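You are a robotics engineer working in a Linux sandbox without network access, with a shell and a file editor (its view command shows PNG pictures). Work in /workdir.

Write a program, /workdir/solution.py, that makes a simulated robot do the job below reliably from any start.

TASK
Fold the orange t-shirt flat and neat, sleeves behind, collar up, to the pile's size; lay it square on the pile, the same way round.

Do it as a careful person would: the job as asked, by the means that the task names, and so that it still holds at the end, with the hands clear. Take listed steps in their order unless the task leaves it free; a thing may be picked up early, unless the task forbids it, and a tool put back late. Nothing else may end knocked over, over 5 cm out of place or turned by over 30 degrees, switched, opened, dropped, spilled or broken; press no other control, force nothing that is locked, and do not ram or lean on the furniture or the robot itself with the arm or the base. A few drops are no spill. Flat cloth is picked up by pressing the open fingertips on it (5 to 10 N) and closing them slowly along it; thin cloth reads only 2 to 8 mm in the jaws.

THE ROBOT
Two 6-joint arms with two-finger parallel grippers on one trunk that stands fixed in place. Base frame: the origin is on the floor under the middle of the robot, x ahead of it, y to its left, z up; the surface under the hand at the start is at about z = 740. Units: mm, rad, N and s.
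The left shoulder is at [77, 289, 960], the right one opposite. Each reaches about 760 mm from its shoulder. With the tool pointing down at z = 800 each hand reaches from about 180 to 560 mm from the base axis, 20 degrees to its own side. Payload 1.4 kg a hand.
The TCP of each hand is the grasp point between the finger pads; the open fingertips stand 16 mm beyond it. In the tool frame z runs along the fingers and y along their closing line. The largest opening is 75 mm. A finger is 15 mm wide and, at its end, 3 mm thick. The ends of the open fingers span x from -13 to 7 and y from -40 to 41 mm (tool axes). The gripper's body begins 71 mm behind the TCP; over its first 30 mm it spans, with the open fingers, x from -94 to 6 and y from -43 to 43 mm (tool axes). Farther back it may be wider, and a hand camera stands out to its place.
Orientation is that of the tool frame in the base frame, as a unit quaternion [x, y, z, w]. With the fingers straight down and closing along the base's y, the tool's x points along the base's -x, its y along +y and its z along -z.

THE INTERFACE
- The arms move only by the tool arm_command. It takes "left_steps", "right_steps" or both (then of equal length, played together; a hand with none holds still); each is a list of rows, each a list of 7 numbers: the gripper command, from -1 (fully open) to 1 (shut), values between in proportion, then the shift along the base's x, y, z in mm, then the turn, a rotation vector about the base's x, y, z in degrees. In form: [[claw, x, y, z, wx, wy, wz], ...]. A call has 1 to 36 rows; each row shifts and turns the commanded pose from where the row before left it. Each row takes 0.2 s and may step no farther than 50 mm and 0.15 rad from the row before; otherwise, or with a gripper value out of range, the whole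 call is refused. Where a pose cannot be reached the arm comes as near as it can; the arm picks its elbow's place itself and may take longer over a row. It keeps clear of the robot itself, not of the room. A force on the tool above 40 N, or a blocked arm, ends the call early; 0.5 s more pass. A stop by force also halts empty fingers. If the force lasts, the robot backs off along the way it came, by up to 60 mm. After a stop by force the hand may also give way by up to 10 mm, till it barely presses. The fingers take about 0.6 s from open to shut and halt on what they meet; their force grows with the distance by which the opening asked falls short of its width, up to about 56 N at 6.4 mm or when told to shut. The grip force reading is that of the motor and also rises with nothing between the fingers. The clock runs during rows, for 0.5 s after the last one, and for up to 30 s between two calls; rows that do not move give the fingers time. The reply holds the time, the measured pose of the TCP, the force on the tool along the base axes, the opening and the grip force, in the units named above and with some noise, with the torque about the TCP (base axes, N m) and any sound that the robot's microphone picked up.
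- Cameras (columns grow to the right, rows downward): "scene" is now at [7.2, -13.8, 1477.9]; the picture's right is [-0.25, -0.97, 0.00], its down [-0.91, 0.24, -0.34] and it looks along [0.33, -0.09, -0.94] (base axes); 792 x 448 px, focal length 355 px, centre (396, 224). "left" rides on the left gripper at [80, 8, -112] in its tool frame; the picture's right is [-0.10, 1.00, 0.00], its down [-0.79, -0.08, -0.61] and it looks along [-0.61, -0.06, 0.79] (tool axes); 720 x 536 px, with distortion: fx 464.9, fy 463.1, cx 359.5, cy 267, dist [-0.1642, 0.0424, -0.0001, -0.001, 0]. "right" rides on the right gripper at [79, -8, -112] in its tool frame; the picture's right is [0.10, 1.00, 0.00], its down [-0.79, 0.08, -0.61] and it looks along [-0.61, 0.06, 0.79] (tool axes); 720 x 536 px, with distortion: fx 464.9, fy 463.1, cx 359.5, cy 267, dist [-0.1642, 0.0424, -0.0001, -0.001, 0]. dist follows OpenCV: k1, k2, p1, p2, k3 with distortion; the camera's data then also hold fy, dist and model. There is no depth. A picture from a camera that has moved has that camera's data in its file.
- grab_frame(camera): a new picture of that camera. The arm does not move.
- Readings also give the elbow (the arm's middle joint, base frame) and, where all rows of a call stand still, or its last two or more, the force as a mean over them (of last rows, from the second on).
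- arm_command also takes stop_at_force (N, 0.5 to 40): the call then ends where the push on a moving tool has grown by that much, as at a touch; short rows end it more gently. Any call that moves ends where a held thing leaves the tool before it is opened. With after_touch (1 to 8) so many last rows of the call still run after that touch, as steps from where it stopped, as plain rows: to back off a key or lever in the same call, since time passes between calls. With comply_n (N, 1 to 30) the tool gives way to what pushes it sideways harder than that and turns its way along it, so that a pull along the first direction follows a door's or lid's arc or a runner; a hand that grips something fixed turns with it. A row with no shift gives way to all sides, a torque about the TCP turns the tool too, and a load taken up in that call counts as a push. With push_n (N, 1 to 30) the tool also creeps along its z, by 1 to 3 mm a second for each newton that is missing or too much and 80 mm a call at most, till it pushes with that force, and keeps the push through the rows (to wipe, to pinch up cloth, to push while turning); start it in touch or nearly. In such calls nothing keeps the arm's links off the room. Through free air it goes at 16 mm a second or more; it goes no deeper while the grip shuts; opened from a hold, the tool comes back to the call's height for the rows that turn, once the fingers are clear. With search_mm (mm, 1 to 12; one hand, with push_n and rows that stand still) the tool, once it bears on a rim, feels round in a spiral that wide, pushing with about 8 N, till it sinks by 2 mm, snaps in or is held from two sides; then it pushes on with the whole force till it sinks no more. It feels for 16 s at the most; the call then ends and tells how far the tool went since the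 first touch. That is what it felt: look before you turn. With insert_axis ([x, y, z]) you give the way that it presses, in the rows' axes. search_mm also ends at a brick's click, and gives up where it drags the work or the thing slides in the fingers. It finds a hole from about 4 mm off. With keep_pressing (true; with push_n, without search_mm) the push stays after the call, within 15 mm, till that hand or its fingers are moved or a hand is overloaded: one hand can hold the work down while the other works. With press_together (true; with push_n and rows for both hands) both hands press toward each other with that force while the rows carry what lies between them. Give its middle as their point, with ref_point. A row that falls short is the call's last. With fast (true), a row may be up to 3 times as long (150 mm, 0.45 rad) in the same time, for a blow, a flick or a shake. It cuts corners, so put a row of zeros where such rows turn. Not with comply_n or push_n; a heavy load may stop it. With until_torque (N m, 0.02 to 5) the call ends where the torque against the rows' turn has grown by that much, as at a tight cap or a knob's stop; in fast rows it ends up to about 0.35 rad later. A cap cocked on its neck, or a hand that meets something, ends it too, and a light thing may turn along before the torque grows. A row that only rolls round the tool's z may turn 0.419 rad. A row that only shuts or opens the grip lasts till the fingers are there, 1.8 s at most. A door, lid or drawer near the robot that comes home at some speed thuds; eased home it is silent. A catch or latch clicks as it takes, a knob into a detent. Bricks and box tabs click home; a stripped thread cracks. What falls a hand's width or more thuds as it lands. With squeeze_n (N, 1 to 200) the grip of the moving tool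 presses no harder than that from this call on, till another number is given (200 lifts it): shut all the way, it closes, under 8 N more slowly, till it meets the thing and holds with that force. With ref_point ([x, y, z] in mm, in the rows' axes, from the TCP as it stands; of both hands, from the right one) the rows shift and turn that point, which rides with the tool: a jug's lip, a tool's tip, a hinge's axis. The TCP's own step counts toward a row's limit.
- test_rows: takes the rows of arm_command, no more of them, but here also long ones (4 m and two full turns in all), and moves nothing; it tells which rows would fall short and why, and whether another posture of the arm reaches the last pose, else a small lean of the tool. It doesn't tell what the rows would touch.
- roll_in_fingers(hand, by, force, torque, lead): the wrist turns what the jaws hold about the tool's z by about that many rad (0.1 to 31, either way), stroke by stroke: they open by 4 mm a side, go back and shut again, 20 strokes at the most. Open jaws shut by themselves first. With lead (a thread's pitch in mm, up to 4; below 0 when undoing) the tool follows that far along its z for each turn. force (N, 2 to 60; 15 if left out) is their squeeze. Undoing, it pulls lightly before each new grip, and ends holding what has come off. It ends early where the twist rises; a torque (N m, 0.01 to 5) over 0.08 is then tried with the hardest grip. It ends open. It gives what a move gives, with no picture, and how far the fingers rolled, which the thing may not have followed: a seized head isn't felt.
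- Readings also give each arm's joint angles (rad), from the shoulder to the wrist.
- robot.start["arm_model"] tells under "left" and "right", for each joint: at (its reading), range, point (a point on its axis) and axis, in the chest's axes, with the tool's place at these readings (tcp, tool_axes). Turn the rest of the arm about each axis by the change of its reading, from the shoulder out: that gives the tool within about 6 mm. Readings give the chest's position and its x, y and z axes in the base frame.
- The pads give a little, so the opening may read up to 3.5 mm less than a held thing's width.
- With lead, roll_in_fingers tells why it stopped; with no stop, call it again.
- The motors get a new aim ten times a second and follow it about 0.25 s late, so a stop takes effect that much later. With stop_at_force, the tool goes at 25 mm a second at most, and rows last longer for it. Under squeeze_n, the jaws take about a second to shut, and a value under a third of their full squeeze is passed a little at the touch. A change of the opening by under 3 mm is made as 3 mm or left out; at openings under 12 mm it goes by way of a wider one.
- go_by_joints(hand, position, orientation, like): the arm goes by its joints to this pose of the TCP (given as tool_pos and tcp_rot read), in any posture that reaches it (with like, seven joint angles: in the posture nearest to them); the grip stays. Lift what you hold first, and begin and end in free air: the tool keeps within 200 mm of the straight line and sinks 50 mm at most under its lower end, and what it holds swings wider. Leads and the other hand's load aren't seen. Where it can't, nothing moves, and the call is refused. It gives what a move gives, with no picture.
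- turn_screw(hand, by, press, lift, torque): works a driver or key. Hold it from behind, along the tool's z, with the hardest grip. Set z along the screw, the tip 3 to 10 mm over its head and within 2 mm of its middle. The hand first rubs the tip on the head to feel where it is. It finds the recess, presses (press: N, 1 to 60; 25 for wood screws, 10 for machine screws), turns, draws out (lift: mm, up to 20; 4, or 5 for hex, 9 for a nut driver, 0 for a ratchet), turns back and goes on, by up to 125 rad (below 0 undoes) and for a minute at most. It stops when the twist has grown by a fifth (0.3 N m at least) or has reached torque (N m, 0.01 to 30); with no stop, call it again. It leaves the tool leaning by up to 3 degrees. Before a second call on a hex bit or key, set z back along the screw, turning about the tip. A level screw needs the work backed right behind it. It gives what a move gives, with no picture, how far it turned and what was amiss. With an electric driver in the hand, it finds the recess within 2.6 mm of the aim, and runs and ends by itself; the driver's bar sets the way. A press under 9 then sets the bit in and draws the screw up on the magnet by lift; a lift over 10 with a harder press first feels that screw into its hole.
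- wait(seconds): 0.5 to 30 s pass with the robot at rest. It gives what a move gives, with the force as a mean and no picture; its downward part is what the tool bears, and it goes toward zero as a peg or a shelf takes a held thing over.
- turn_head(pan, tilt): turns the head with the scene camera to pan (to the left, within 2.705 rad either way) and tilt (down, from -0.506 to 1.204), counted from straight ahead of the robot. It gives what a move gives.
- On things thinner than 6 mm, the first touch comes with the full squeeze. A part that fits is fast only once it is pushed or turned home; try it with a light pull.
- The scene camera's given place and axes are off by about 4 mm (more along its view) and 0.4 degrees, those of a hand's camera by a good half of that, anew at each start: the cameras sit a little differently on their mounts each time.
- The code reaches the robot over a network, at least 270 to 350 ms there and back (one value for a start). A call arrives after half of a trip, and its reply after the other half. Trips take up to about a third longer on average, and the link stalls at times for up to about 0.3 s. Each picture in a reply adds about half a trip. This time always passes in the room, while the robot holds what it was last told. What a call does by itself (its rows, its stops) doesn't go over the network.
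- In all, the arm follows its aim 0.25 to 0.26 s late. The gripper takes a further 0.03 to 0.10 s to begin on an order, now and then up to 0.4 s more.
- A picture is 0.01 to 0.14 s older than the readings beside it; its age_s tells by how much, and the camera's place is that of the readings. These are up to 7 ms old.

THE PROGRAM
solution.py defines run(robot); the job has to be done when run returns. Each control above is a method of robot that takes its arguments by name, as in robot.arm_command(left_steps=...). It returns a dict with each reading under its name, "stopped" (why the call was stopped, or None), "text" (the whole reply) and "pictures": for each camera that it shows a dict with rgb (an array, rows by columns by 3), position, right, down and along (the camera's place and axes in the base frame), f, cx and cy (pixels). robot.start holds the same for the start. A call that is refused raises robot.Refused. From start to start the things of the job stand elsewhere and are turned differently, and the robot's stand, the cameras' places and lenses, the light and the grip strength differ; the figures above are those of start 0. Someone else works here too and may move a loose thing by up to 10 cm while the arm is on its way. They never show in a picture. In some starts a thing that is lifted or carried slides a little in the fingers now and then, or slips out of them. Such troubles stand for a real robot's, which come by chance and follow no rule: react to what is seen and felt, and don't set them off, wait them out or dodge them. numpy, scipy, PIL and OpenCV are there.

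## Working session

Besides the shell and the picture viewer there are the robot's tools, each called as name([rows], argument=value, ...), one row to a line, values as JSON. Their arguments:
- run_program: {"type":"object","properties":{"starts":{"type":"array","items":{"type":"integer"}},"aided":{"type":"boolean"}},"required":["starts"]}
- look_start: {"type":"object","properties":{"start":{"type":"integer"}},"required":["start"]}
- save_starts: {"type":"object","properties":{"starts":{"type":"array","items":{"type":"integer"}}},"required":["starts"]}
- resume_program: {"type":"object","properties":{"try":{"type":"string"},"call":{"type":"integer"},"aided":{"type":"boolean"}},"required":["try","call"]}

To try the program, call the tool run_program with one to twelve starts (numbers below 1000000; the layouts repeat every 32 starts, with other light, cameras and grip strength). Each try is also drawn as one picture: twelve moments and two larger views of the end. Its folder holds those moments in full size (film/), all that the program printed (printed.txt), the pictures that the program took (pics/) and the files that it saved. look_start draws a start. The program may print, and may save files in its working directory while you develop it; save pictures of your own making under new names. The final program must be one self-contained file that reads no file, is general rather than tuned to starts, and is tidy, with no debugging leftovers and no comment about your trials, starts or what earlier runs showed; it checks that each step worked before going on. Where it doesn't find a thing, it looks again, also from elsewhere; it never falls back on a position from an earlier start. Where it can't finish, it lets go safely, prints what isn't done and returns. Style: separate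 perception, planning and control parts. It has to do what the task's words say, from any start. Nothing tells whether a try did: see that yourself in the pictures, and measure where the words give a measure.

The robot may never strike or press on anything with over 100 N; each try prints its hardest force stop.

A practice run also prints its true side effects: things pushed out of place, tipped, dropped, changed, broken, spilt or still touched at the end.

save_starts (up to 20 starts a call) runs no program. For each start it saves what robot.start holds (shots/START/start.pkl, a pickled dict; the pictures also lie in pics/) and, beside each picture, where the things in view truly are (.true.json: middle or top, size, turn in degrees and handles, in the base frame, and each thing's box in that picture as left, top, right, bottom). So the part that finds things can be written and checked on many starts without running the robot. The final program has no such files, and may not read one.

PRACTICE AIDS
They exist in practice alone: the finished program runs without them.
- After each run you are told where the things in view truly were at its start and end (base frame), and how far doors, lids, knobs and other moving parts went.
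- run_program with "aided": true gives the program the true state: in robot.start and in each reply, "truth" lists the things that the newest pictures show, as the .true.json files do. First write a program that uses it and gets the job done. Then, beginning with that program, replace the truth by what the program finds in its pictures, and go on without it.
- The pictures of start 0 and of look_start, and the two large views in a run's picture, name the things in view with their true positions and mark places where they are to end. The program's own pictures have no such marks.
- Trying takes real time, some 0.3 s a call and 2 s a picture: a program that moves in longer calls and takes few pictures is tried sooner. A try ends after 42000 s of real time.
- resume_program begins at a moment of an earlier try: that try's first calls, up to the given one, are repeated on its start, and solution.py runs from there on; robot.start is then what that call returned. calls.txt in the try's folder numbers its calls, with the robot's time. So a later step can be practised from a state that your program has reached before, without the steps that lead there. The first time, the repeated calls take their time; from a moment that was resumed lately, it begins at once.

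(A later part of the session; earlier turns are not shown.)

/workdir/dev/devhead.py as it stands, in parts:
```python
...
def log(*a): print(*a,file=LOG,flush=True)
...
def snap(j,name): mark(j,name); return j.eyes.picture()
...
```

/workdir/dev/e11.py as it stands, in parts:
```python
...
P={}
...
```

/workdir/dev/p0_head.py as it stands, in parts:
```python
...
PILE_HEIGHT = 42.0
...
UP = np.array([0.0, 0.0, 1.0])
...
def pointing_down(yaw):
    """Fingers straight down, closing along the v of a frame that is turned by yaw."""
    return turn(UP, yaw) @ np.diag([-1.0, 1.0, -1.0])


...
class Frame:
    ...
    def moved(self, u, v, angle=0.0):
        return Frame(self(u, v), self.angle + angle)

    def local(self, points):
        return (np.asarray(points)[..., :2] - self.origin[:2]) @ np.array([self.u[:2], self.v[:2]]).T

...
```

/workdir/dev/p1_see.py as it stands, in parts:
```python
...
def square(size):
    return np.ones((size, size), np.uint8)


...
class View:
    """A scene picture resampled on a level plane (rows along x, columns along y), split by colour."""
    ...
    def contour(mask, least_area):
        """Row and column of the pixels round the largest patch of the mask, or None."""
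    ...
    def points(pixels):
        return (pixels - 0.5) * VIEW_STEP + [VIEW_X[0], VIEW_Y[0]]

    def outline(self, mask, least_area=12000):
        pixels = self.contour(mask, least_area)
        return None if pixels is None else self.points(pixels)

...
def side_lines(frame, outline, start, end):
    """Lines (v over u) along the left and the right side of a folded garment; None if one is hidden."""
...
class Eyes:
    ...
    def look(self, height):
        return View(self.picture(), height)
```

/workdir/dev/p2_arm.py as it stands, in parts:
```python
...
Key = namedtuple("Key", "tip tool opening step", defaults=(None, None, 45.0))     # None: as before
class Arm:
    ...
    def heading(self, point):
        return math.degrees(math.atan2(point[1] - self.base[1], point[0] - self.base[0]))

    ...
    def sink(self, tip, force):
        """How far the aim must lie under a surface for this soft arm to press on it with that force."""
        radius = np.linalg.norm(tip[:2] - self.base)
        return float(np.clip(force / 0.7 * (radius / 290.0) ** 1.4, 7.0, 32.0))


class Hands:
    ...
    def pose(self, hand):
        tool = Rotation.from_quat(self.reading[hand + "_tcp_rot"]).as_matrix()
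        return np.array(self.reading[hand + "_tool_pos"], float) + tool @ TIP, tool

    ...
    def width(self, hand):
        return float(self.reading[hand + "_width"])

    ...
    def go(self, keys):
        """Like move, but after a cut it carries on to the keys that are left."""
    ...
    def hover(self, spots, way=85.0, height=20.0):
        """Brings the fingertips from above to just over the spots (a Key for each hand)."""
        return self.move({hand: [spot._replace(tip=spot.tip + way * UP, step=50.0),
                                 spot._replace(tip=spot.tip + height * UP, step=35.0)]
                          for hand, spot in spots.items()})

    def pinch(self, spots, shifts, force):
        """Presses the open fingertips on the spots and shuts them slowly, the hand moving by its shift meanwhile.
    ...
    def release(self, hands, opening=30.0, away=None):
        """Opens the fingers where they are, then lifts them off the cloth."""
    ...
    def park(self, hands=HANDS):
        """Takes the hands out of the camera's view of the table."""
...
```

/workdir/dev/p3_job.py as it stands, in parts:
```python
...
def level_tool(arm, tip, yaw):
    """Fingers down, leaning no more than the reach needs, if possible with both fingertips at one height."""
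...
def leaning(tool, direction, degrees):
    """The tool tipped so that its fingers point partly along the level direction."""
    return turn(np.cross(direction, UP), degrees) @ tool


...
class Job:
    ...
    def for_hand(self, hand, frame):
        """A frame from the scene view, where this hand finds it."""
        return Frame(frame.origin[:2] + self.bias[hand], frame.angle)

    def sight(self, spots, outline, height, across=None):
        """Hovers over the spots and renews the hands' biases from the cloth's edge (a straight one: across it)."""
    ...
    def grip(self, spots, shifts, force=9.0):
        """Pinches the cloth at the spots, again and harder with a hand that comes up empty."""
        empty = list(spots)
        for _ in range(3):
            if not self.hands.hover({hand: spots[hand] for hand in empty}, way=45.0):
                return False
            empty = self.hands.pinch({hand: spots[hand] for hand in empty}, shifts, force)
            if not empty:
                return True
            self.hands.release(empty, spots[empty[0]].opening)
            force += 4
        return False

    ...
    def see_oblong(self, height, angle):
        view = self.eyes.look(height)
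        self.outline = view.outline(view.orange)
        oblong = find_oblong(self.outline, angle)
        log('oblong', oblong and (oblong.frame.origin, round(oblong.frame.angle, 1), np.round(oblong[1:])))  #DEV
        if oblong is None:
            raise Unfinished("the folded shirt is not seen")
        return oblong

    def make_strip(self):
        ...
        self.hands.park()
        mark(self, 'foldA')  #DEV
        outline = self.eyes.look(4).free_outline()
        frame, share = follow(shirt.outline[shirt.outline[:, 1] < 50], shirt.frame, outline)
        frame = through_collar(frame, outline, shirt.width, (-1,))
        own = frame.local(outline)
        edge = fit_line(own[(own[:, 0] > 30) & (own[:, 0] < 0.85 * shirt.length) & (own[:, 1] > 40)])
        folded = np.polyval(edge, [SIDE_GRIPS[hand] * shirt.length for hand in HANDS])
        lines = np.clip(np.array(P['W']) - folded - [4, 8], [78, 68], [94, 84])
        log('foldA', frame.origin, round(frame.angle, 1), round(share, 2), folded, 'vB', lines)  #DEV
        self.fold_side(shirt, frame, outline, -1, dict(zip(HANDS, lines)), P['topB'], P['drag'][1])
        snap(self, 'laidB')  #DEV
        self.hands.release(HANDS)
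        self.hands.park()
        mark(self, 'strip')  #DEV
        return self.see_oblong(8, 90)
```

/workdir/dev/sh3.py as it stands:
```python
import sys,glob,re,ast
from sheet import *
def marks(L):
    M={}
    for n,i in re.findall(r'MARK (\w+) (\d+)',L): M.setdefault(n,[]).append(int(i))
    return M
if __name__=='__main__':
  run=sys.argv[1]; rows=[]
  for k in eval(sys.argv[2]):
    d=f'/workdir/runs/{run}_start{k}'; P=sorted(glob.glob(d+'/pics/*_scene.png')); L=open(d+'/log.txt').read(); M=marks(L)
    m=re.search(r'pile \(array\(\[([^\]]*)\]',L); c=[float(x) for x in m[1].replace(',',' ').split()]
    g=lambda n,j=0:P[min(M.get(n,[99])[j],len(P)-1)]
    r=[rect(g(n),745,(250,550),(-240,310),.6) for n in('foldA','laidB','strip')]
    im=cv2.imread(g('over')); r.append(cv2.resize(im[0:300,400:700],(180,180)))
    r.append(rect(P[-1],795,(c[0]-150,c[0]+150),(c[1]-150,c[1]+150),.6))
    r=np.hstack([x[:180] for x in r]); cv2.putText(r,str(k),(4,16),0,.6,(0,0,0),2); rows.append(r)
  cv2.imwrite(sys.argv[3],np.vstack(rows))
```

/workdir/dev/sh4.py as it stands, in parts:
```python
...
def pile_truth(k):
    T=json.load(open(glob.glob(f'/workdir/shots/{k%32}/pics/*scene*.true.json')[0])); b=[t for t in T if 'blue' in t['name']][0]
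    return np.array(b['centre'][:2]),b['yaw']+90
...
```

View /tmp/s.png

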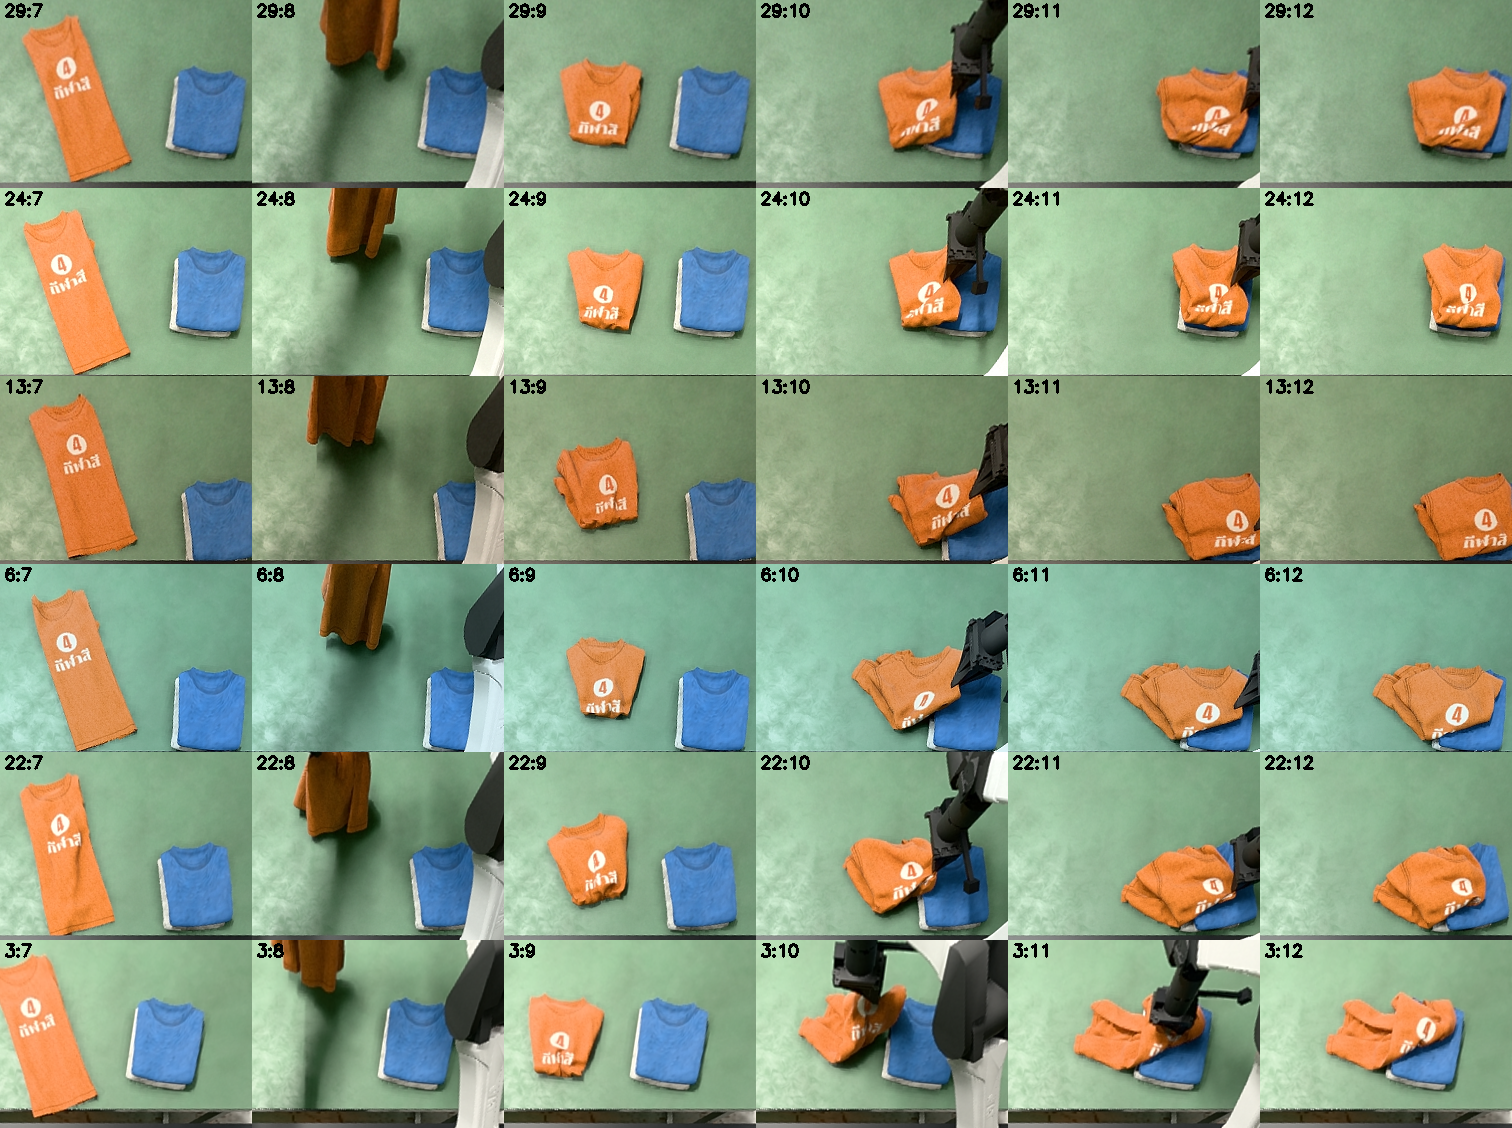

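```bash
cd /workdir/dev; sed -i "s/true.json')\[0\])); b=/true.json')[0]))['things']; b=/" sh4.py; python sh4.py "[('016',29,1,778),('016',24,1,778),('014',24,-1,795),('015',29,-1,795),('016',29,-1,795),('016',13,-1,795),('016',1,-1,795),('016',8,-1,795)]" /tmp/s2.png && echo ok
```

```text
ok
```

View /tmp/s2.png

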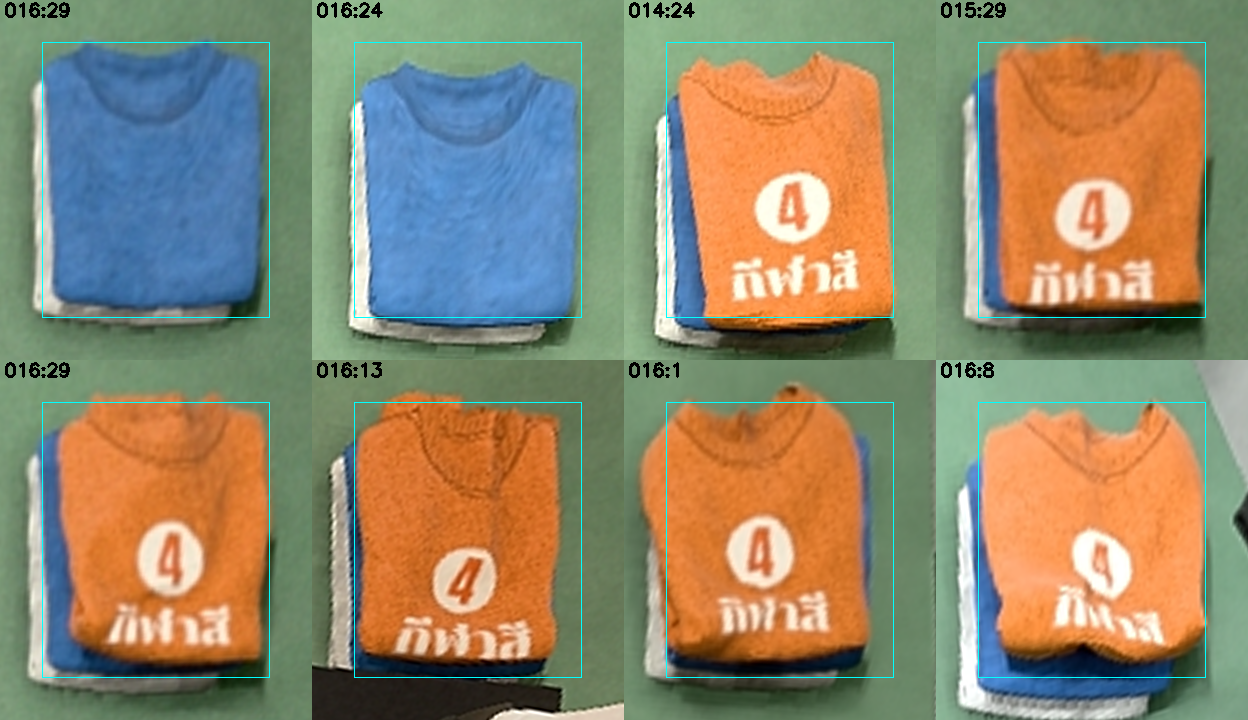

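```bash
cd /workdir/runs; for r in 014 015 016; do for k in 29 24 13 6 22 11 3 4 8 25 1 19; do L=${r}_start$k/log.txt; echo "$r:$k A$(grep '^foldA' $L | sed 's/.*\] [0-9.]* [0-9.]* \[/[/') | $(grep '^half line' $L| cut -c11-) | $(grep '^got' $L | head -1) | w=$(grep 'pinch<.*\(hang\|one\)\|pinch<grip' $L | tail -1 | sed 's/.* w\([0-9.]*\) g.*/\1/') | $(tail -1 $L | grep -o "top_z': [0-9]*")"; done; done; grep -A14 '^foldA' 016_start22/log.txt | cut -c1-260
```

```text
014:29 A[ 87. 105.] |  | got -1.5710592716323504 1.7484409454280365 | w=6.1 | top_z': 821
014:24 A[88. 86.] |  | got -1.777378834753705 2.2483969930097127 | w=6.5 | top_z': 821
014:13 A[ 86. 101.] |  | got -0.5337219663214796 -0.15044835870614437 | w=5.5 | top_z': 825
014:6 A[81. 85.] |  | got 2.4074137293214903 2.1071850492489905 | w=4.2 | top_z': 828
014:22 A[84. 99.] |  | got -4.406470133980633 0.9233099226233067 | w=8.1 | top_z': 823
014:11 A[82. 93.] |  | got 6.574211591709286 -2.3094792838871263 | w=8.9 | top_z': 823
014:3 A[91. 93.] |  | got 4.335999996128862 -5.351110565783364 | w=5.9 | top_z': 829
014:4 A[98. 98.] |  | got -4.561539363314523 4.699431603561203 | w=3.6 | top_z': 830
014:8 A[103.  95.] |  | got -3.305529735727788 3.5817523857720084 | w=3.9 | top_z': 833
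014:25 A[89. 95.] |  | got -4.357701143591669 0.11240744711823165 | w=6.6 | top_z': 827
014:1 A[76. 87.] |  | got 0.43814939079379656 2.4575558883922826 | w=7.3 | top_z': 819
014:19 A[88. 93.] |  | got 6.02099563901902 -0.6885733920142538 | w=4.5 | top_z': 826
015:29 A[87. 74.] | W 163 mid 2 | got 10.940357828247869 -3.7203141002062052 | w=8.0 | top_z': 818
015:24 A[92. 88.] | W 188 mid 1 | got 6.487608712345661 -3.3045448071823316 | w=5.3 | top_z': 835
015:13 A[100.  96.] | W 184 mid -0 | got 5.508586783274325 -2.957124465362158 | w=5.9 | top_z': 825
015:6 A[91. 85.] | W 172 mid -0 | got 13.127892084629394 -3.088260894812795 | w=4.5 | top_z': 834
015:22 A[97. 84.] | W 176 mid -0 | got 0.9984070817221209 -2.4875314395175985 | w=6.0 | top_z': 847
015:11 A |  |  | w= | 
015:3 A[85. 78.] | W 180 mid 0 | got 15.939937598393243 -12.583704293049323 | w=3.7 | top_z': 836
015:4 A[104.  86.] | W 192 mid 1 | got 11.233362691806036 -2.002512850066877 | w=7.4 | top_z': 825
015:8 A[ 95. 118.] | W 201 mid 0 | got 9.336242210066217 -1.6580233747131532 | w=5.4 | top_z': 837
015:25 A[102.  89.] | W 175 mid 2 | got 7.775103111659973 -5.908669584651703 | w=7.3 | top_z': 838
015:1 A[92. 69.] | W 178 mid 1 | got 8.841934091787152 -3.6155353623351334 | w=4.2 | top_z': 826
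015:19 A[95. 84.] | W 176 mid 1 | got 15.36027793151203 -5.303246763840177 | w=1.8 | top_z': 858
016:29 A[93. 92.] vB [83. 72.] | W 163 mid 0 | got 10 -3 free 188 | w=7.2 | top_z': 825
016:24 A[90. 84.] vB [86. 80.] | W 170 mid 0 | got 2 -4 free 208 | w=6.1 | top_z': 840
016:13 A[98. 87.] vB [78. 77.] | W 155 mid 0 | got 5 -2 free 185 | w=7.3 | top_z': 822
016:6 A[90. 88.] vB [86. 76.] | W 177 mid 1 | got 17 -5 free 182 | w=6.9 | top_z': 831
016:22 A[88. 88.] vB [88. 76.] |  |  | w=0.0 | 
016:11 A[80. 80.] vB [94. 84.] | W 161 mid 0 | got 15 -9 free 189 | w=7.6 | top_z': 825
016:3 A[88. 82.] vB [88. 82.] | W 183 mid -0 | got 26 -18 free 183 | w=7.0 | top_z': 840
016:4 A[96. 74.] vB [80. 84.] | W 175 mid 1 | got 16 -5 free 184 | w=7.4 | top_z': 832
016:8 A[86. 80.] vB [90. 84.] | W 178 mid 0 | got 11 -5 free 180 | w=6.0 | top_z': 833
016:25 A[102.  79.] vB [78. 84.] | W 173 mid 1 | got 15 -10 free 187 | w=4.6 | top_z': 824
016:1 A[89. 71.] vB [87. 84.] | W 167 mid 0 | got 11 -5 free 187 | w=7.6 | top_z': 828
016:19 A[87. 80.] vB [89. 84.] | W 176 mid 0 | got 16 -6 free 182 | w=6.6 | top_z': 827
foldA [ 424. -142.  740.] 96.3 1.0 [88. 88.] vB [88. 76.]
[723s t=45.2] hover<sight(13)  | l [453. 264. 770.] e[4. 1. 5.] r[-0. -1.  1.] F[-0.  0.  2.] w45.0 g0.1 | r [ 566. -118.  782.] e[ 8.  1. 17.] r[ 0. -2. -0.] F[1. 1. 4.] w43.9 g0.0
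snap left 3 [{'centre': [428.0, 80.0, 744.0], 'top_z': 761.0, 'own_corners': [[383.0, -154.0, 742.0], [588.0, -135.0, 742.0], [637.0, 219.0, 742.0], [435.0, 198.0, 741.0]], 'neck': [376.0, 276.0, 742.0]}, {'centre': [321.0, -323.0, 771.0], 'yaw': -84.0}]
bias [ 0. -3. -0.] 1.0
snap right 3 [{'centre': [428.0, 80.0, 744.0], 'top_z': 761.0, 'own_corners': [[383.0, -154.0, 742.0], [588.0, -135.0, 742.0], [637.0, 219.0, 742.0], [435.0, 198.0, 741.0]], 'neck': [376.0, 276.0, 742.0]}, {'centre': [321.0, -323.0, 771.0], 'yaw': -84.0}]
bias [ -2. -21.   7.] 1.0
[734s t=48.0] hover<grip(4)  | l [476. 224. 765.] e[3. 0. 5.] r[-0. -1.  0.] F[0. 0. 2.] w45.0 g0.1 | r [ 493. -101.  766.] e[1. 3. 6.] r[ 0. -0.  0.] F[-3. -1.  2.] w43.9 g0.0
[831s t=51.6] pinch<grip(14)  | l [471. 223. 739.] e[20.  1. 22.] r[ 1. -4. -0.] F[ 3. -1.  9.] w2.6 g57.7 | r [ 487. -102.  739.] e[15.  5. 26.] r[ 1. -3.  0.] F[1. 0. 9.] w0.0 g44.9
[930s t=53.9] release<grip(7)  | l [471. 223. 739.] e[20.  1. 22.] r[ 1. -4. -0.] F[ 3. -1.  9.] w2.6 g58.0 | r [ 467. -111.  826.] e[-4. -4. -7.] r[-1.  1.  0.] F[-1. -2. -4.] w44.7 g0.0
[983s t=55.3] hover<grip(3)  | l [471. 223. 739.] e[20.  1. 22.] r[ 1. -4. -0.] F[ 4. -1.  8.] w2.6 g57.6 | r [ 492. -100.  770.] e[ 0.  3. 10.] r[-0. -1.  0.] F[-1.  0.  3.] w44.7 g0.1
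[1117s t=59.0] pinch<grip(14)  | l [471. 223. 739.] e[20.  1. 22.] r[ 1. -4. -0.] F[ 3. -1.  9.] w2.6 g57.7 | r [ 490. -103.  738.] e[18.  5. 32.] r[ 0. -4.  0.] F[-1.  0. 11.] w0.0 g18.5
[1208s t=61.2] release<grip(7)  | l [471. 223. 739.] e[20.  1. 22.] r[ 1. -4. -0.] F[3. 0. 9.] w2.6 g57.5 | r [ 470. -112.  821.] e[ -2.  -4. -11.] r[-2.  1.  0.] F[-3. -1. -4.] w45.0 g0.0
[1255s t=62.7] hover<grip(3)  | l [471. 223. 739.] e[20.  1. 22.] r[ 1. -4. -0.] F[ 4. -1.  9.] w2.6 g58.1 | r [491. -99. 769.] e[-1.  4.  9.] r[ 0. -1.  0.] F[5. 3. 2.] w45.0 g0.2
[1387s t=66.4] pinch<grip(14)  | l [471. 223. 739.] e[20.  1. 22.] r[ 1. -4. -0.] F[ 3. -1.  8.] w2.6 g57.9 | r [ 489. -103.  739.] e[16.  6. 32.] r[ 0. -4.  0.] F[ 0.  1. 11.] w0.0 g8.9
[1475s t=68.6] release<grip(7)  | l [471. 223. 739.] e[20.  2. 22.] r[ 1. -4. -0.] F[ 3. -1.  8.] w2.6 g58.3 | r [ 469. -110.  825.] e[-4. -2. -7.] r[-1.  1.  0.] F[ 6.  3. -2.] w44.7 g0.0
```

```bash
cd /workdir/runs/016_start22; ls film pics; python - <<'E'
import cv2,glob,numpy as np
F=sorted(glob.glob('film/*.png'))
ims=[cv2.imread(f) for f in F[7:11]]
print(ims[0].shape,F[7:11])
ims=[cv2.resize(i,(640,int(i.shape[0]*640/i.shape[1]))) for i in ims]
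cv2.imwrite('/tmp/s3.png',np.vstack([np.hstack(ims[:2]),np.hstack(ims[2:])]))
E
grep -h "pinch<grip" ../016_start*/log.txt | sed 's/.*| l \[\([^]]*\)\].* w\([0-9.]*\) g\([0-9.]*\) | r \[\([^]]*\)\].* w\([0-9.]*\) g\([0-9.]*\)/\2,\5,g\6/' | tr '\n' ' '
```

```text
film:
00_0s.png
01_5s.png
02_15s.png
03_21s.png
04_22s.png
05_28s.png
06_41s.png
07_41s.png
08_48s.png
09_54s.png
10_66s.png
11_69s.png

pics:
000_left.json
000_left.png
000_right.json
000_right.png
000_scene.json
000_scene.png
004_scene.json
004_scene.png
011_scene.json
011_scene.png
013_left.json
013_left.png
014_right.json
014_right.png
023_scene.json
023_scene.png
025_left.json
025_left.png
026_right.json
026_right.png
(400, 640, 3) ['film/07_41s.png', 'film/08_48s.png', 'film/09_54s.png', 'film/10_66s.png']
3.4,3.1,g58.9 3.4,2.8,g59.2 3.0,3.5,g34.9 4.1,3.8,g12.7 3.5,2.9,g54.9 2.9,2.6,g54.9 3.5,3.3,g49.7 3.4,3.0,g59.5 3.1,3.1,g58.3 2.6,0.0,g44.9 2.6,0.0,g18.5 2.6,0.0,g8.9 4.2,3.0,g44.9 4.2,3.4,g40.6 3.5,3.1,g51.3 3.7,2.4,g38.6 3.4,3.4,g36.8 3.4,3.4,g51.8 3.7,3.0,g50.2 3.3,3.3,g20.0 2.9,3.4,g34.8 2.9,3.4,g22.7 4.2,3.0,g52.0 3.0,3.3,g40.7 3.6,3.3,g50.9 3.6,3.3,g51.0 
```

View /tmp/s3.png

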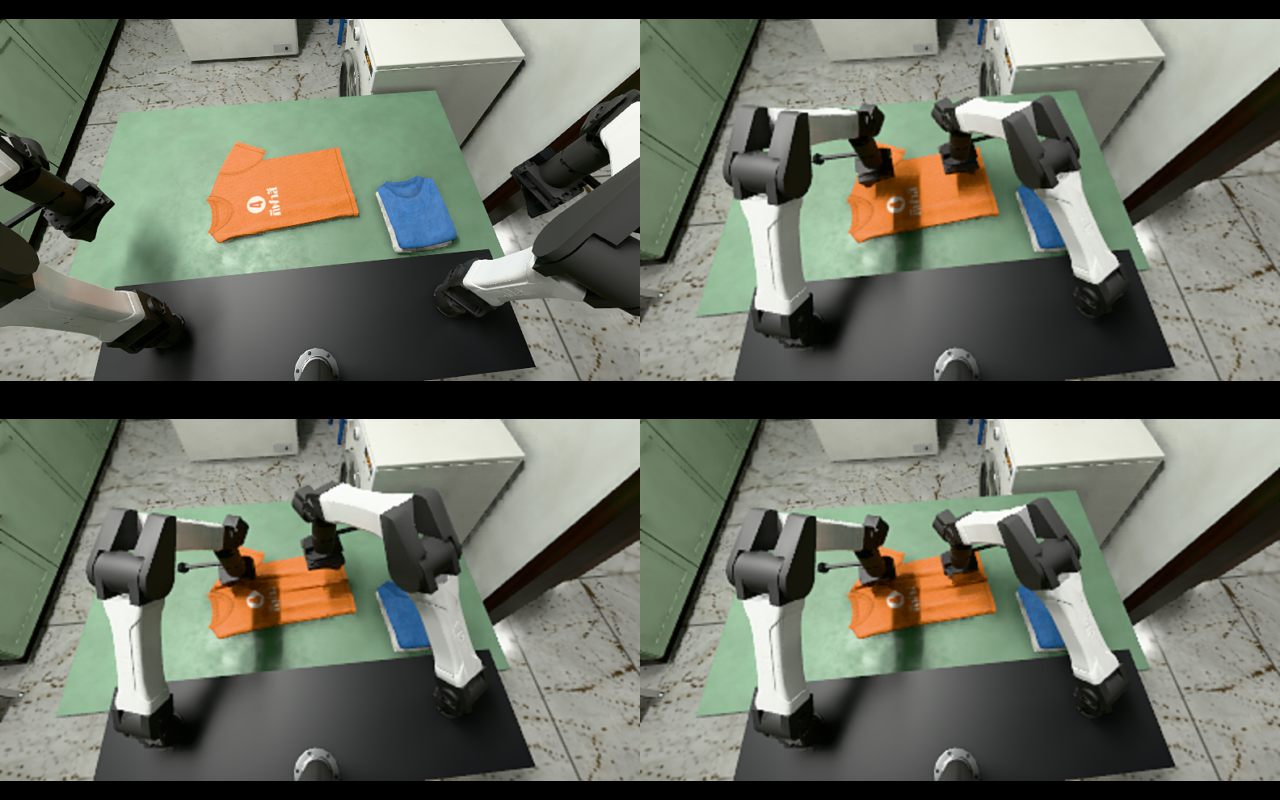

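```bash
cd /workdir/dev; python sh4.py "[('016',k,i,795) for k in (29,13,1,11,8,19) for i in (-3,-2)]" /tmp/s2.png && echo ok
```

```text
ok
```

View /tmp/s2.png

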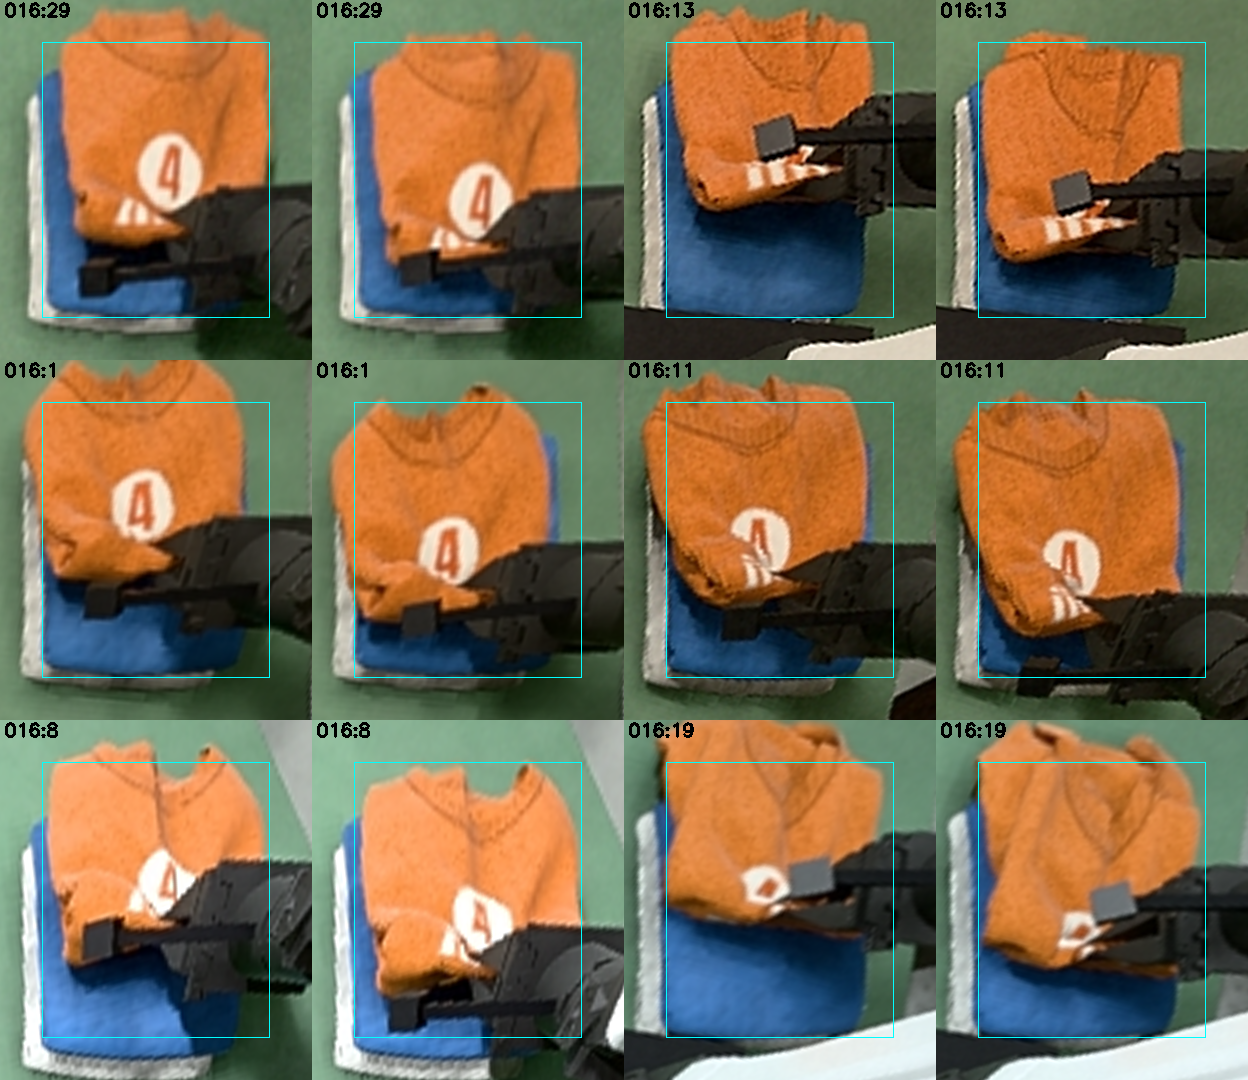

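```bash
cd /workdir/dev; sed -n 1,22p e9.py | cut -c1-260; echo; sed -n 1,32p e10.py | cut -c1-260; cat fake2.py; cat an2.py
```

```text
def hang_to_pile(j,strip,pile):
    F=strip.frame; H=j.hands; h='right'; arm=j.arms[h]; Q=pile.frame.moved(pile.length/2-114.5,0); top=PILE_HEIGHT; w=P['wc']
    up=strip.length-P['lc']; tip=F(up,0,2); out=np.append(tip[:2]-arm.base,0); out/=np.linalg.norm(out)
    R=level_tool(arm,tip,F.angle-90); spot={h:Key(tip-8*out,R,w)}
    H.hover(spot); j.eyes.robot.grab_frame(camera='right'); snap(j)
    H.pinch(spot,{h:np.zeros(3)},P['fc']); j.eyes.robot.grab_frame(camera='right'); snap(j)
    u,v=F.local(H.pose(h)[0]); log('got',u-up,v)
    H.go({h:[Key(F(u,v,40),R,None,25.),Key(F(u+P['fwd'],v,290),R,None,P['rise'])]}); snap(j)
    yaw=max(Q.angle-90,arm.heading(Q(0,0))-112); R=pointing_down(yaw); keys=[]; end=w/2-20
    for s,z,lean,st in P['path']+[(end+a,b,c,d) for a,b,c,d in P['last']]:
        tip=Q(s,0,top+z); lean=min(lean,float(np.interp(tip[0],[193,215,260,330],[-22,0,0,45])))
        keys.append(Key(tip,leaning(R,Q.u,lean),None,st))
    H.go({h:keys[:1]}); snap(j); H.go({h:keys[1:]}); snap(j)
    H.release([h],P['wr'],{h:np.array([20.,0,0])}); H.park([h]); snap(j)
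PC=[(325,250,0,35.),(315,190,0,25.),(165,100,0,28.)]
PD=[(290,250,0,35.),(270,205,0,25.),(150,150,0,25.),(70,90,0,25.)]
PE=[(325,250,0,35.),(315,190,0,25.),(200,90,0,28.),(120,45,0,25.)]
L0=[(30,28,0,25.),(0,18,0,15.)]
L1=[(25,40,30,25.),(0,16,45,15.)]
L2=[(-5,55,0,25.),(0,18,0,12.)]
D=dict(top=(205,150),vA=(102,91),vB=(90,76),drag=(28,10),spread=6,lc=226,wc=60.,wr=50.,fc=9,fwd=15,rise=35.,path=PC,last=L0)
N=dict(vA=(98,86),vB=(87,72)); Wd=dict(vA=(104,97),vB=(92,83)); Tp=dict(vA=(106,84),vB=(94,70))

def package_state(j,Q,pile):
    v=View(snap(j,'lay'),PILE_HEIGHT+14); o=v.free_outline() if 0 else v.outline(v.orange)
    own=Q.local(o); L=side_lines(Q,o,90,own[:,0].max()-45)
    if L is None: return None
    mid=(L[0]+L[1])/2
    log('package far %.0f'%own[:,0].max(),'mid',np.polyval(mid,[0,229]),'W',np.polyval(L[0]-L[1],[100,190]))
    return own[:,0].max(),mid
def hang_to_pile(j,strip,pile):
    H=j.hands; h='right'; arm=j.arms[h]; top=PILE_HEIGHT; w=P['wc']; up=strip.length-P['lc']
    F=j.for_hand(h,strip.frame); R=level_tool(arm,F(up,0,2),F.angle-90)
    j.sight({h:Key(F(up,strip.width/2-35,8),R,w)},j.outline,8)
    L=side_lines(strip.frame,j.outline,up-50,up+50); mid=np.polyval((L[0]+L[1])/2,up); log('half line W %.0f mid %.0f'%(np.polyval(L[0]-L[1],up),mid))
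    F=j.for_hand(h,strip.frame).moved(0,mid+P['dv']); spot={h:Key(F(up,1,2),R,w)}
    H.hover(spot,way=45.)
    H.pinch(spot,{h:np.zeros(3)},P['fc']); j.eyes.robot.grab_frame(camera='right'); snap(j,'pinched')
    u,v=F.local(H.pose(h)[0]); log('got',u-up,v)
    H.go({h:[Key(F(u,v,40),R,None,25.),Key(F(u+P['fwd'],v,290),R,None,P['rise'])]}); snap(j,'hang')
    Q0=pile.frame.moved(pile.length/2-114.5,0); Q=j.for_hand(h,Q0)
    yaw=max(Q.angle-90,arm.heading(Q(0,0))-112); R=pointing_down(yaw); keys=[]; end=w/2-20+P['end']; log('yaw lack',yaw-Q.angle+90)
    def key(s,z,lean,st,v=0):
        tip=Q(s,v,top+z); lean=min(lean,float(np.interp(tip[0],[193,215,260,330],[-22,0,0,45])))
        return Key(tip,leaning(R,Q.u,lean),None,st)
    keys=[key(*k) for k in P['path']]+[key(end+25,P['h1'],35,25.)]
    H.go({h:keys[:1]}); snap(j,'over'); H.go({h:keys[1:]})
    package_state(j,Q0,pile)
    H.go({h:[key(end,16,45,15.)]}); package_state(j,Q0,pile)
    H.release([h],P['wr'],{h:np.array([20.,0,0])}); H.park([h]); snap(j,'end')
PC=[(325,250,0,35.),(315,190,0,25.),(165,100,0,28.)]
PF=[(290,250,0,35.),(285,200,0,25.),(235,150,0,25.),(150,95,10,25.)]
D=dict(topA=(205,150),topB=(205,150),vA=(101,87),vB=(90,75),W=(174,153),drag=(40,15),shift=20,spread=6,lc=224,wc=72.,wr=50.,fc=10,fwd=15,rise=35.,path=PC,end=3,h1=35,dv=0)
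Lo=dict(topB=(180,135)); Lo2=dict(topA=(185,135),topB=(165,120))
VAR={29:dict(),
# replay pictures of run 014 against the kinematic stand-in
import sys,glob,os
from fake import *
sys.path.insert(0,'/workdir'); import solution as S
IDX={None:2,'rotated':3,'foldA':6,'laidB':8,'strip':9,'pinched':11,'hang':12,'over':13,'lay':14,'end':15}
class F2(Fake):
    def grab_frame(s,camera):
        d=f'/workdir/runs/014_start{s.n}/pics/'
        s.pic=(sorted(glob.glob(d+'*_scene.png'))[IDX.get(M[0],9)] if camera=='scene' else sorted(glob.glob(d+'*_right.png'))[1])[:-4]
        return Fake.grab_frame(s,camera)
M=[None]
def mark(j,name): M[0]=name; S.log('MARK',name)
S.mark=mark
for n in sys.argv[1:]:
    M[0]=None; f=F2(int(n)); S.log('== start',n); S.run(f); print(n,'time',round(f.st['time']))
import sys,re,ast
exec(open('t_see.py').read().split("if __name__")[0])
run=sys.argv[1]
for d in sorted(glob.glob(f'/workdir/runs/{run}_*')):
    k=d.split('start')[-1]; L=open(d+'/log.txt').read(); P=sorted(glob.glob(d+'/pics/*_scene.png'))
    p0=load(P[2]); p1=load(P[-1])
    v=View(p0,34); pile=find_oblong(v.outline(v.blue),0)
    v=View(p1,58); o=find_oblong(v.outline(v.orange),pile.frame.angle)
    if o is None: print(k,None); continue
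    C=pile.frame.moved(pile.length/2,0); own=C.local(v.outline(v.orange))
    print(k.rjust(2),'pile %.0f %.0f'%(pile.length,pile.width),'pkg L%.0f W%.0f taper%.1f bulge%.0f'%o[1:],'ang %.1f'%(o.frame.angle-pile.frame.angle),'u',own[:,0].min().round(),own[:,0].max().round(),'v',own[:,1].min().round(),own[:,1].max().round())
```

```bash
cd /workdir/dev; cat > e12.py <<'E'
def held_state(j,Q,s,W):
    v=View(snap(j,'lay'),PILE_HEIGHT+14); own=Q.local(v.outline(v.orange)); u,w=own.T
    far=np.mean([u[(side*(w-np.median(w))>25)].max() for side in(1,-1)])
    band=w[(u>far-95)&(u<far-45)]; hi,lo=np.percentile(band,[90,10])
    near=w[(u>s+10)&(u<s+55)]; near=np.percentile(near,85)-W/2 if len(near)>10 else 0.
    log('held far %.0f collar mid %.0f W %.0f near mid %.0f'%(far,(hi+lo)/2,hi-lo,near))
    return far,(hi+lo)/2,near
def print_centre(j,strip):
    v=j.view; r,g,b=cv2.split(v.image); inside=np.zeros(r.shape,np.uint8)
    cv2.fillPoly(inside,[v.contour(v.orange,12000)[:,::-1].astype(np.int32)],1)
    white=(cv2.erode(inside,square(9))>0)&(b>0.7*r)
    p=strip.frame.local(View.points(np.argwhere(white)))
    return (np.percentile(p[:,1],3)+np.percentile(p[:,1],97))/2 if len(p)>100 else 0.
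def hang_to_pile(j,strip,pile):
    H=j.hands; h='right'; arm=j.arms[h]; top=PILE_HEIGHT; up=strip.length-P['lc']; w=P['wc']
    F=j.for_hand(h,strip.frame); R=level_tool(arm,F(up,0,2),F.angle-90)
    j.sight({h:Key(F(up,strip.width/2-35,8),R,w)},j.outline,8,F.v[:2])
    L=side_lines(strip.frame,j.outline,up-50,up+50); mid=np.polyval((L[0]+L[1])/2,up); W=np.polyval(L[0]-L[1],up); pc=print_centre(j,strip)
    log('half line W %.0f mid %.0f print %.0f'%(W,mid,pc))
    F=j.for_hand(h,strip.frame).moved(0,mid+float(np.clip(.6*(mid-pc),-5,5))); spot={h:Key(F(up,0,2),R,w)}
    if W-P['sq']>3:
        t=F(up,0,2); R2=level_tool(arm,t,F.angle); H.hover({h:Key(t,R2,60.)},way=40.)
        low=t+(H.aim[h].tip-H.pose(h)[0])*[.6,.6,0]-arm.sink(t,P['fs'])*UP; w1=60-min(W-P['sq'],30)
        ws=np.linspace(60,w1,1+math.ceil((60-w1)/7))[1:]
        H.go({h:[Key(low,R2,60.,11.),Key(low-1.2*UP)]+[Key(low+1.2*(-1)**i*UP,None,o) for i,o in enumerate([*ws,w1,w1])]+[Key(t+40*UP,step=15.)]})
        W=max(P['sq'],W-30)
    H.hover(spot,way=45.)
    H.pinch(spot,{h:np.zeros(3)},P['fc'])
    u,v=F.local(H.pose(h)[0]); log('got %.0f %.0f w %.1f'%(u-up,v,H.width(h)))
    H.go({h:[Key(F(u,v,40),R,None,25.),Key(F(u+P['fwd'],v,290),R,None,P['rise'])]}); snap(j,'hang')
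    Q0=pile.frame.moved(pile.length/2-114.5,0); Q=j.for_hand(h,Q0)
    yaw=max(Q.angle-90,arm.heading(Q(0,0))-112); R=pointing_down(yaw); end=P['end']
    def key(s,z,lean,st,v=0):
        tip=Q(s,v,top+z); lean=min(lean,float(np.interp(tip[0],[193,215,260,330],[-22,0,0,45])))
        return Key(tip,leaning(R,Q.u,lean),None,st)
    vf=vn=0.
    for n in range(3):
        keys=[key(*k,vn+(vf-vn)*min(1,(k[0]-end-25)/(300-end-25))) for k in P['path']]+[key(end+25,35,35,25.,vn)]
        H.go({h:([key(165,120,0,35.,vn),key(245,220,0,35.,vn)] if n else [])+keys[:1]}); snap(j,'over'); H.go({h:keys[1:]})
        far,cm,nm=held_state(j,Q0,end+25,W)
        vn-=float(np.clip(nm,-20,20))
        if abs(cm)<9 or n==2: break
        vf-=float(np.clip(cm,-35,35))
    end+=25-float(np.clip(far-P['far'],10,45))
    H.go({h:[key(end,16,45,15.,vn)]}); held_state(j,Q0,end,W)
    H.release([h],P['wr'],{h:np.array([20.,0,0])}); H.park([h]); snap(j,'end')
PC=[(325,250,0,35.),(315,190,0,25.),(165,100,0,28.)]
D=dict(topA=(205,150),topB=(195,145),vA=(94,81),W=(177,156),drag=(32,15),shift=20,spread=6,lc=224,wc=72.,wr=50.,fc=10,fs=7,fwd=15,rise=35.,path=PC,end=19,sq=200,far=224)
Wd=dict(vA=(97,86),W=(182,168))
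VAR={29:dict(),
     24:dict(),
     13:dict(sq=160),
     6:dict(sq=160),
     22:dict(sq=160),
     11:dict(sq=153),
     3:dict(Wd,sq=160),
     4:dict(Wd,sq=160),
     8:dict(Wd,sq=153),
     25:dict(Wd,sq=165),
     1:dict(Wd,sq=153),
     19:dict(sq=160)}
E
sed -n '/^HEM=/,$p' e11.py >> e12.py
python - <<'E'
s=open('p3_job.py').read()
s=s.replace("""        view = self.eyes.look(height)
        self.outline""","""        view = self.view = self.eyes.look(height)
        self.outline""")
s=s.replace("""            if not empty:
                return True
""","""            if not empty or log('EMPTY', empty) is None:
                return True
""")
s=s.replace("[78, 68], [94, 84]","[76, 64], [94, 84]")
open('p3_job.py','w').write(s)
E
cat p0_head.py p1_see.py p2_arm.py p3_job.py devhead.py e12.py > ../solution.py; python fake2.py 29 13 8 3 19 2>&1 | tail; grep -E "reach|held|half line" log.txt | head -30
```

```text
29 time 104
13 time 111
8 time 115
3 time 116
19 time 95
half line W 159 mid 0 print -0
held far 224 collar mid -17 W 165 near mid -15
held far 224 collar mid -17 W 165 near mid -15
held far 224 collar mid -17 W 165 near mid -15
held far 224 collar mid -17 W 165 near mid -15
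half line W 176 mid -0 print -5
held far 228 collar mid 28 W 256 near mid 2
held far 228 collar mid 28 W 256 near mid 2
held far 228 collar mid 28 W 256 near mid 2
held far 228 collar mid 28 W 256 near mid -0
half line W 192 mid -0 print -8
held far 234 collar mid 24 W 239 near mid 18
held far 234 collar mid 24 W 239 near mid 18
held far 234 collar mid 24 W 239 near mid 18
held far 234 collar mid 24 W 239 near mid 5
half line W 167 mid 2 print 1
held far 210 collar mid 23 W 170 near mid 6
held far 210 collar mid 23 W 170 near mid 6
held far 210 collar mid 23 W 170 near mid 6
held far 210 collar mid 23 W 170 near mid 6
half line W 163 mid 1 print 7
held far 245 collar mid -1 W 184 near mid -1
held far 245 collar mid -1 W 184 near mid -5
```

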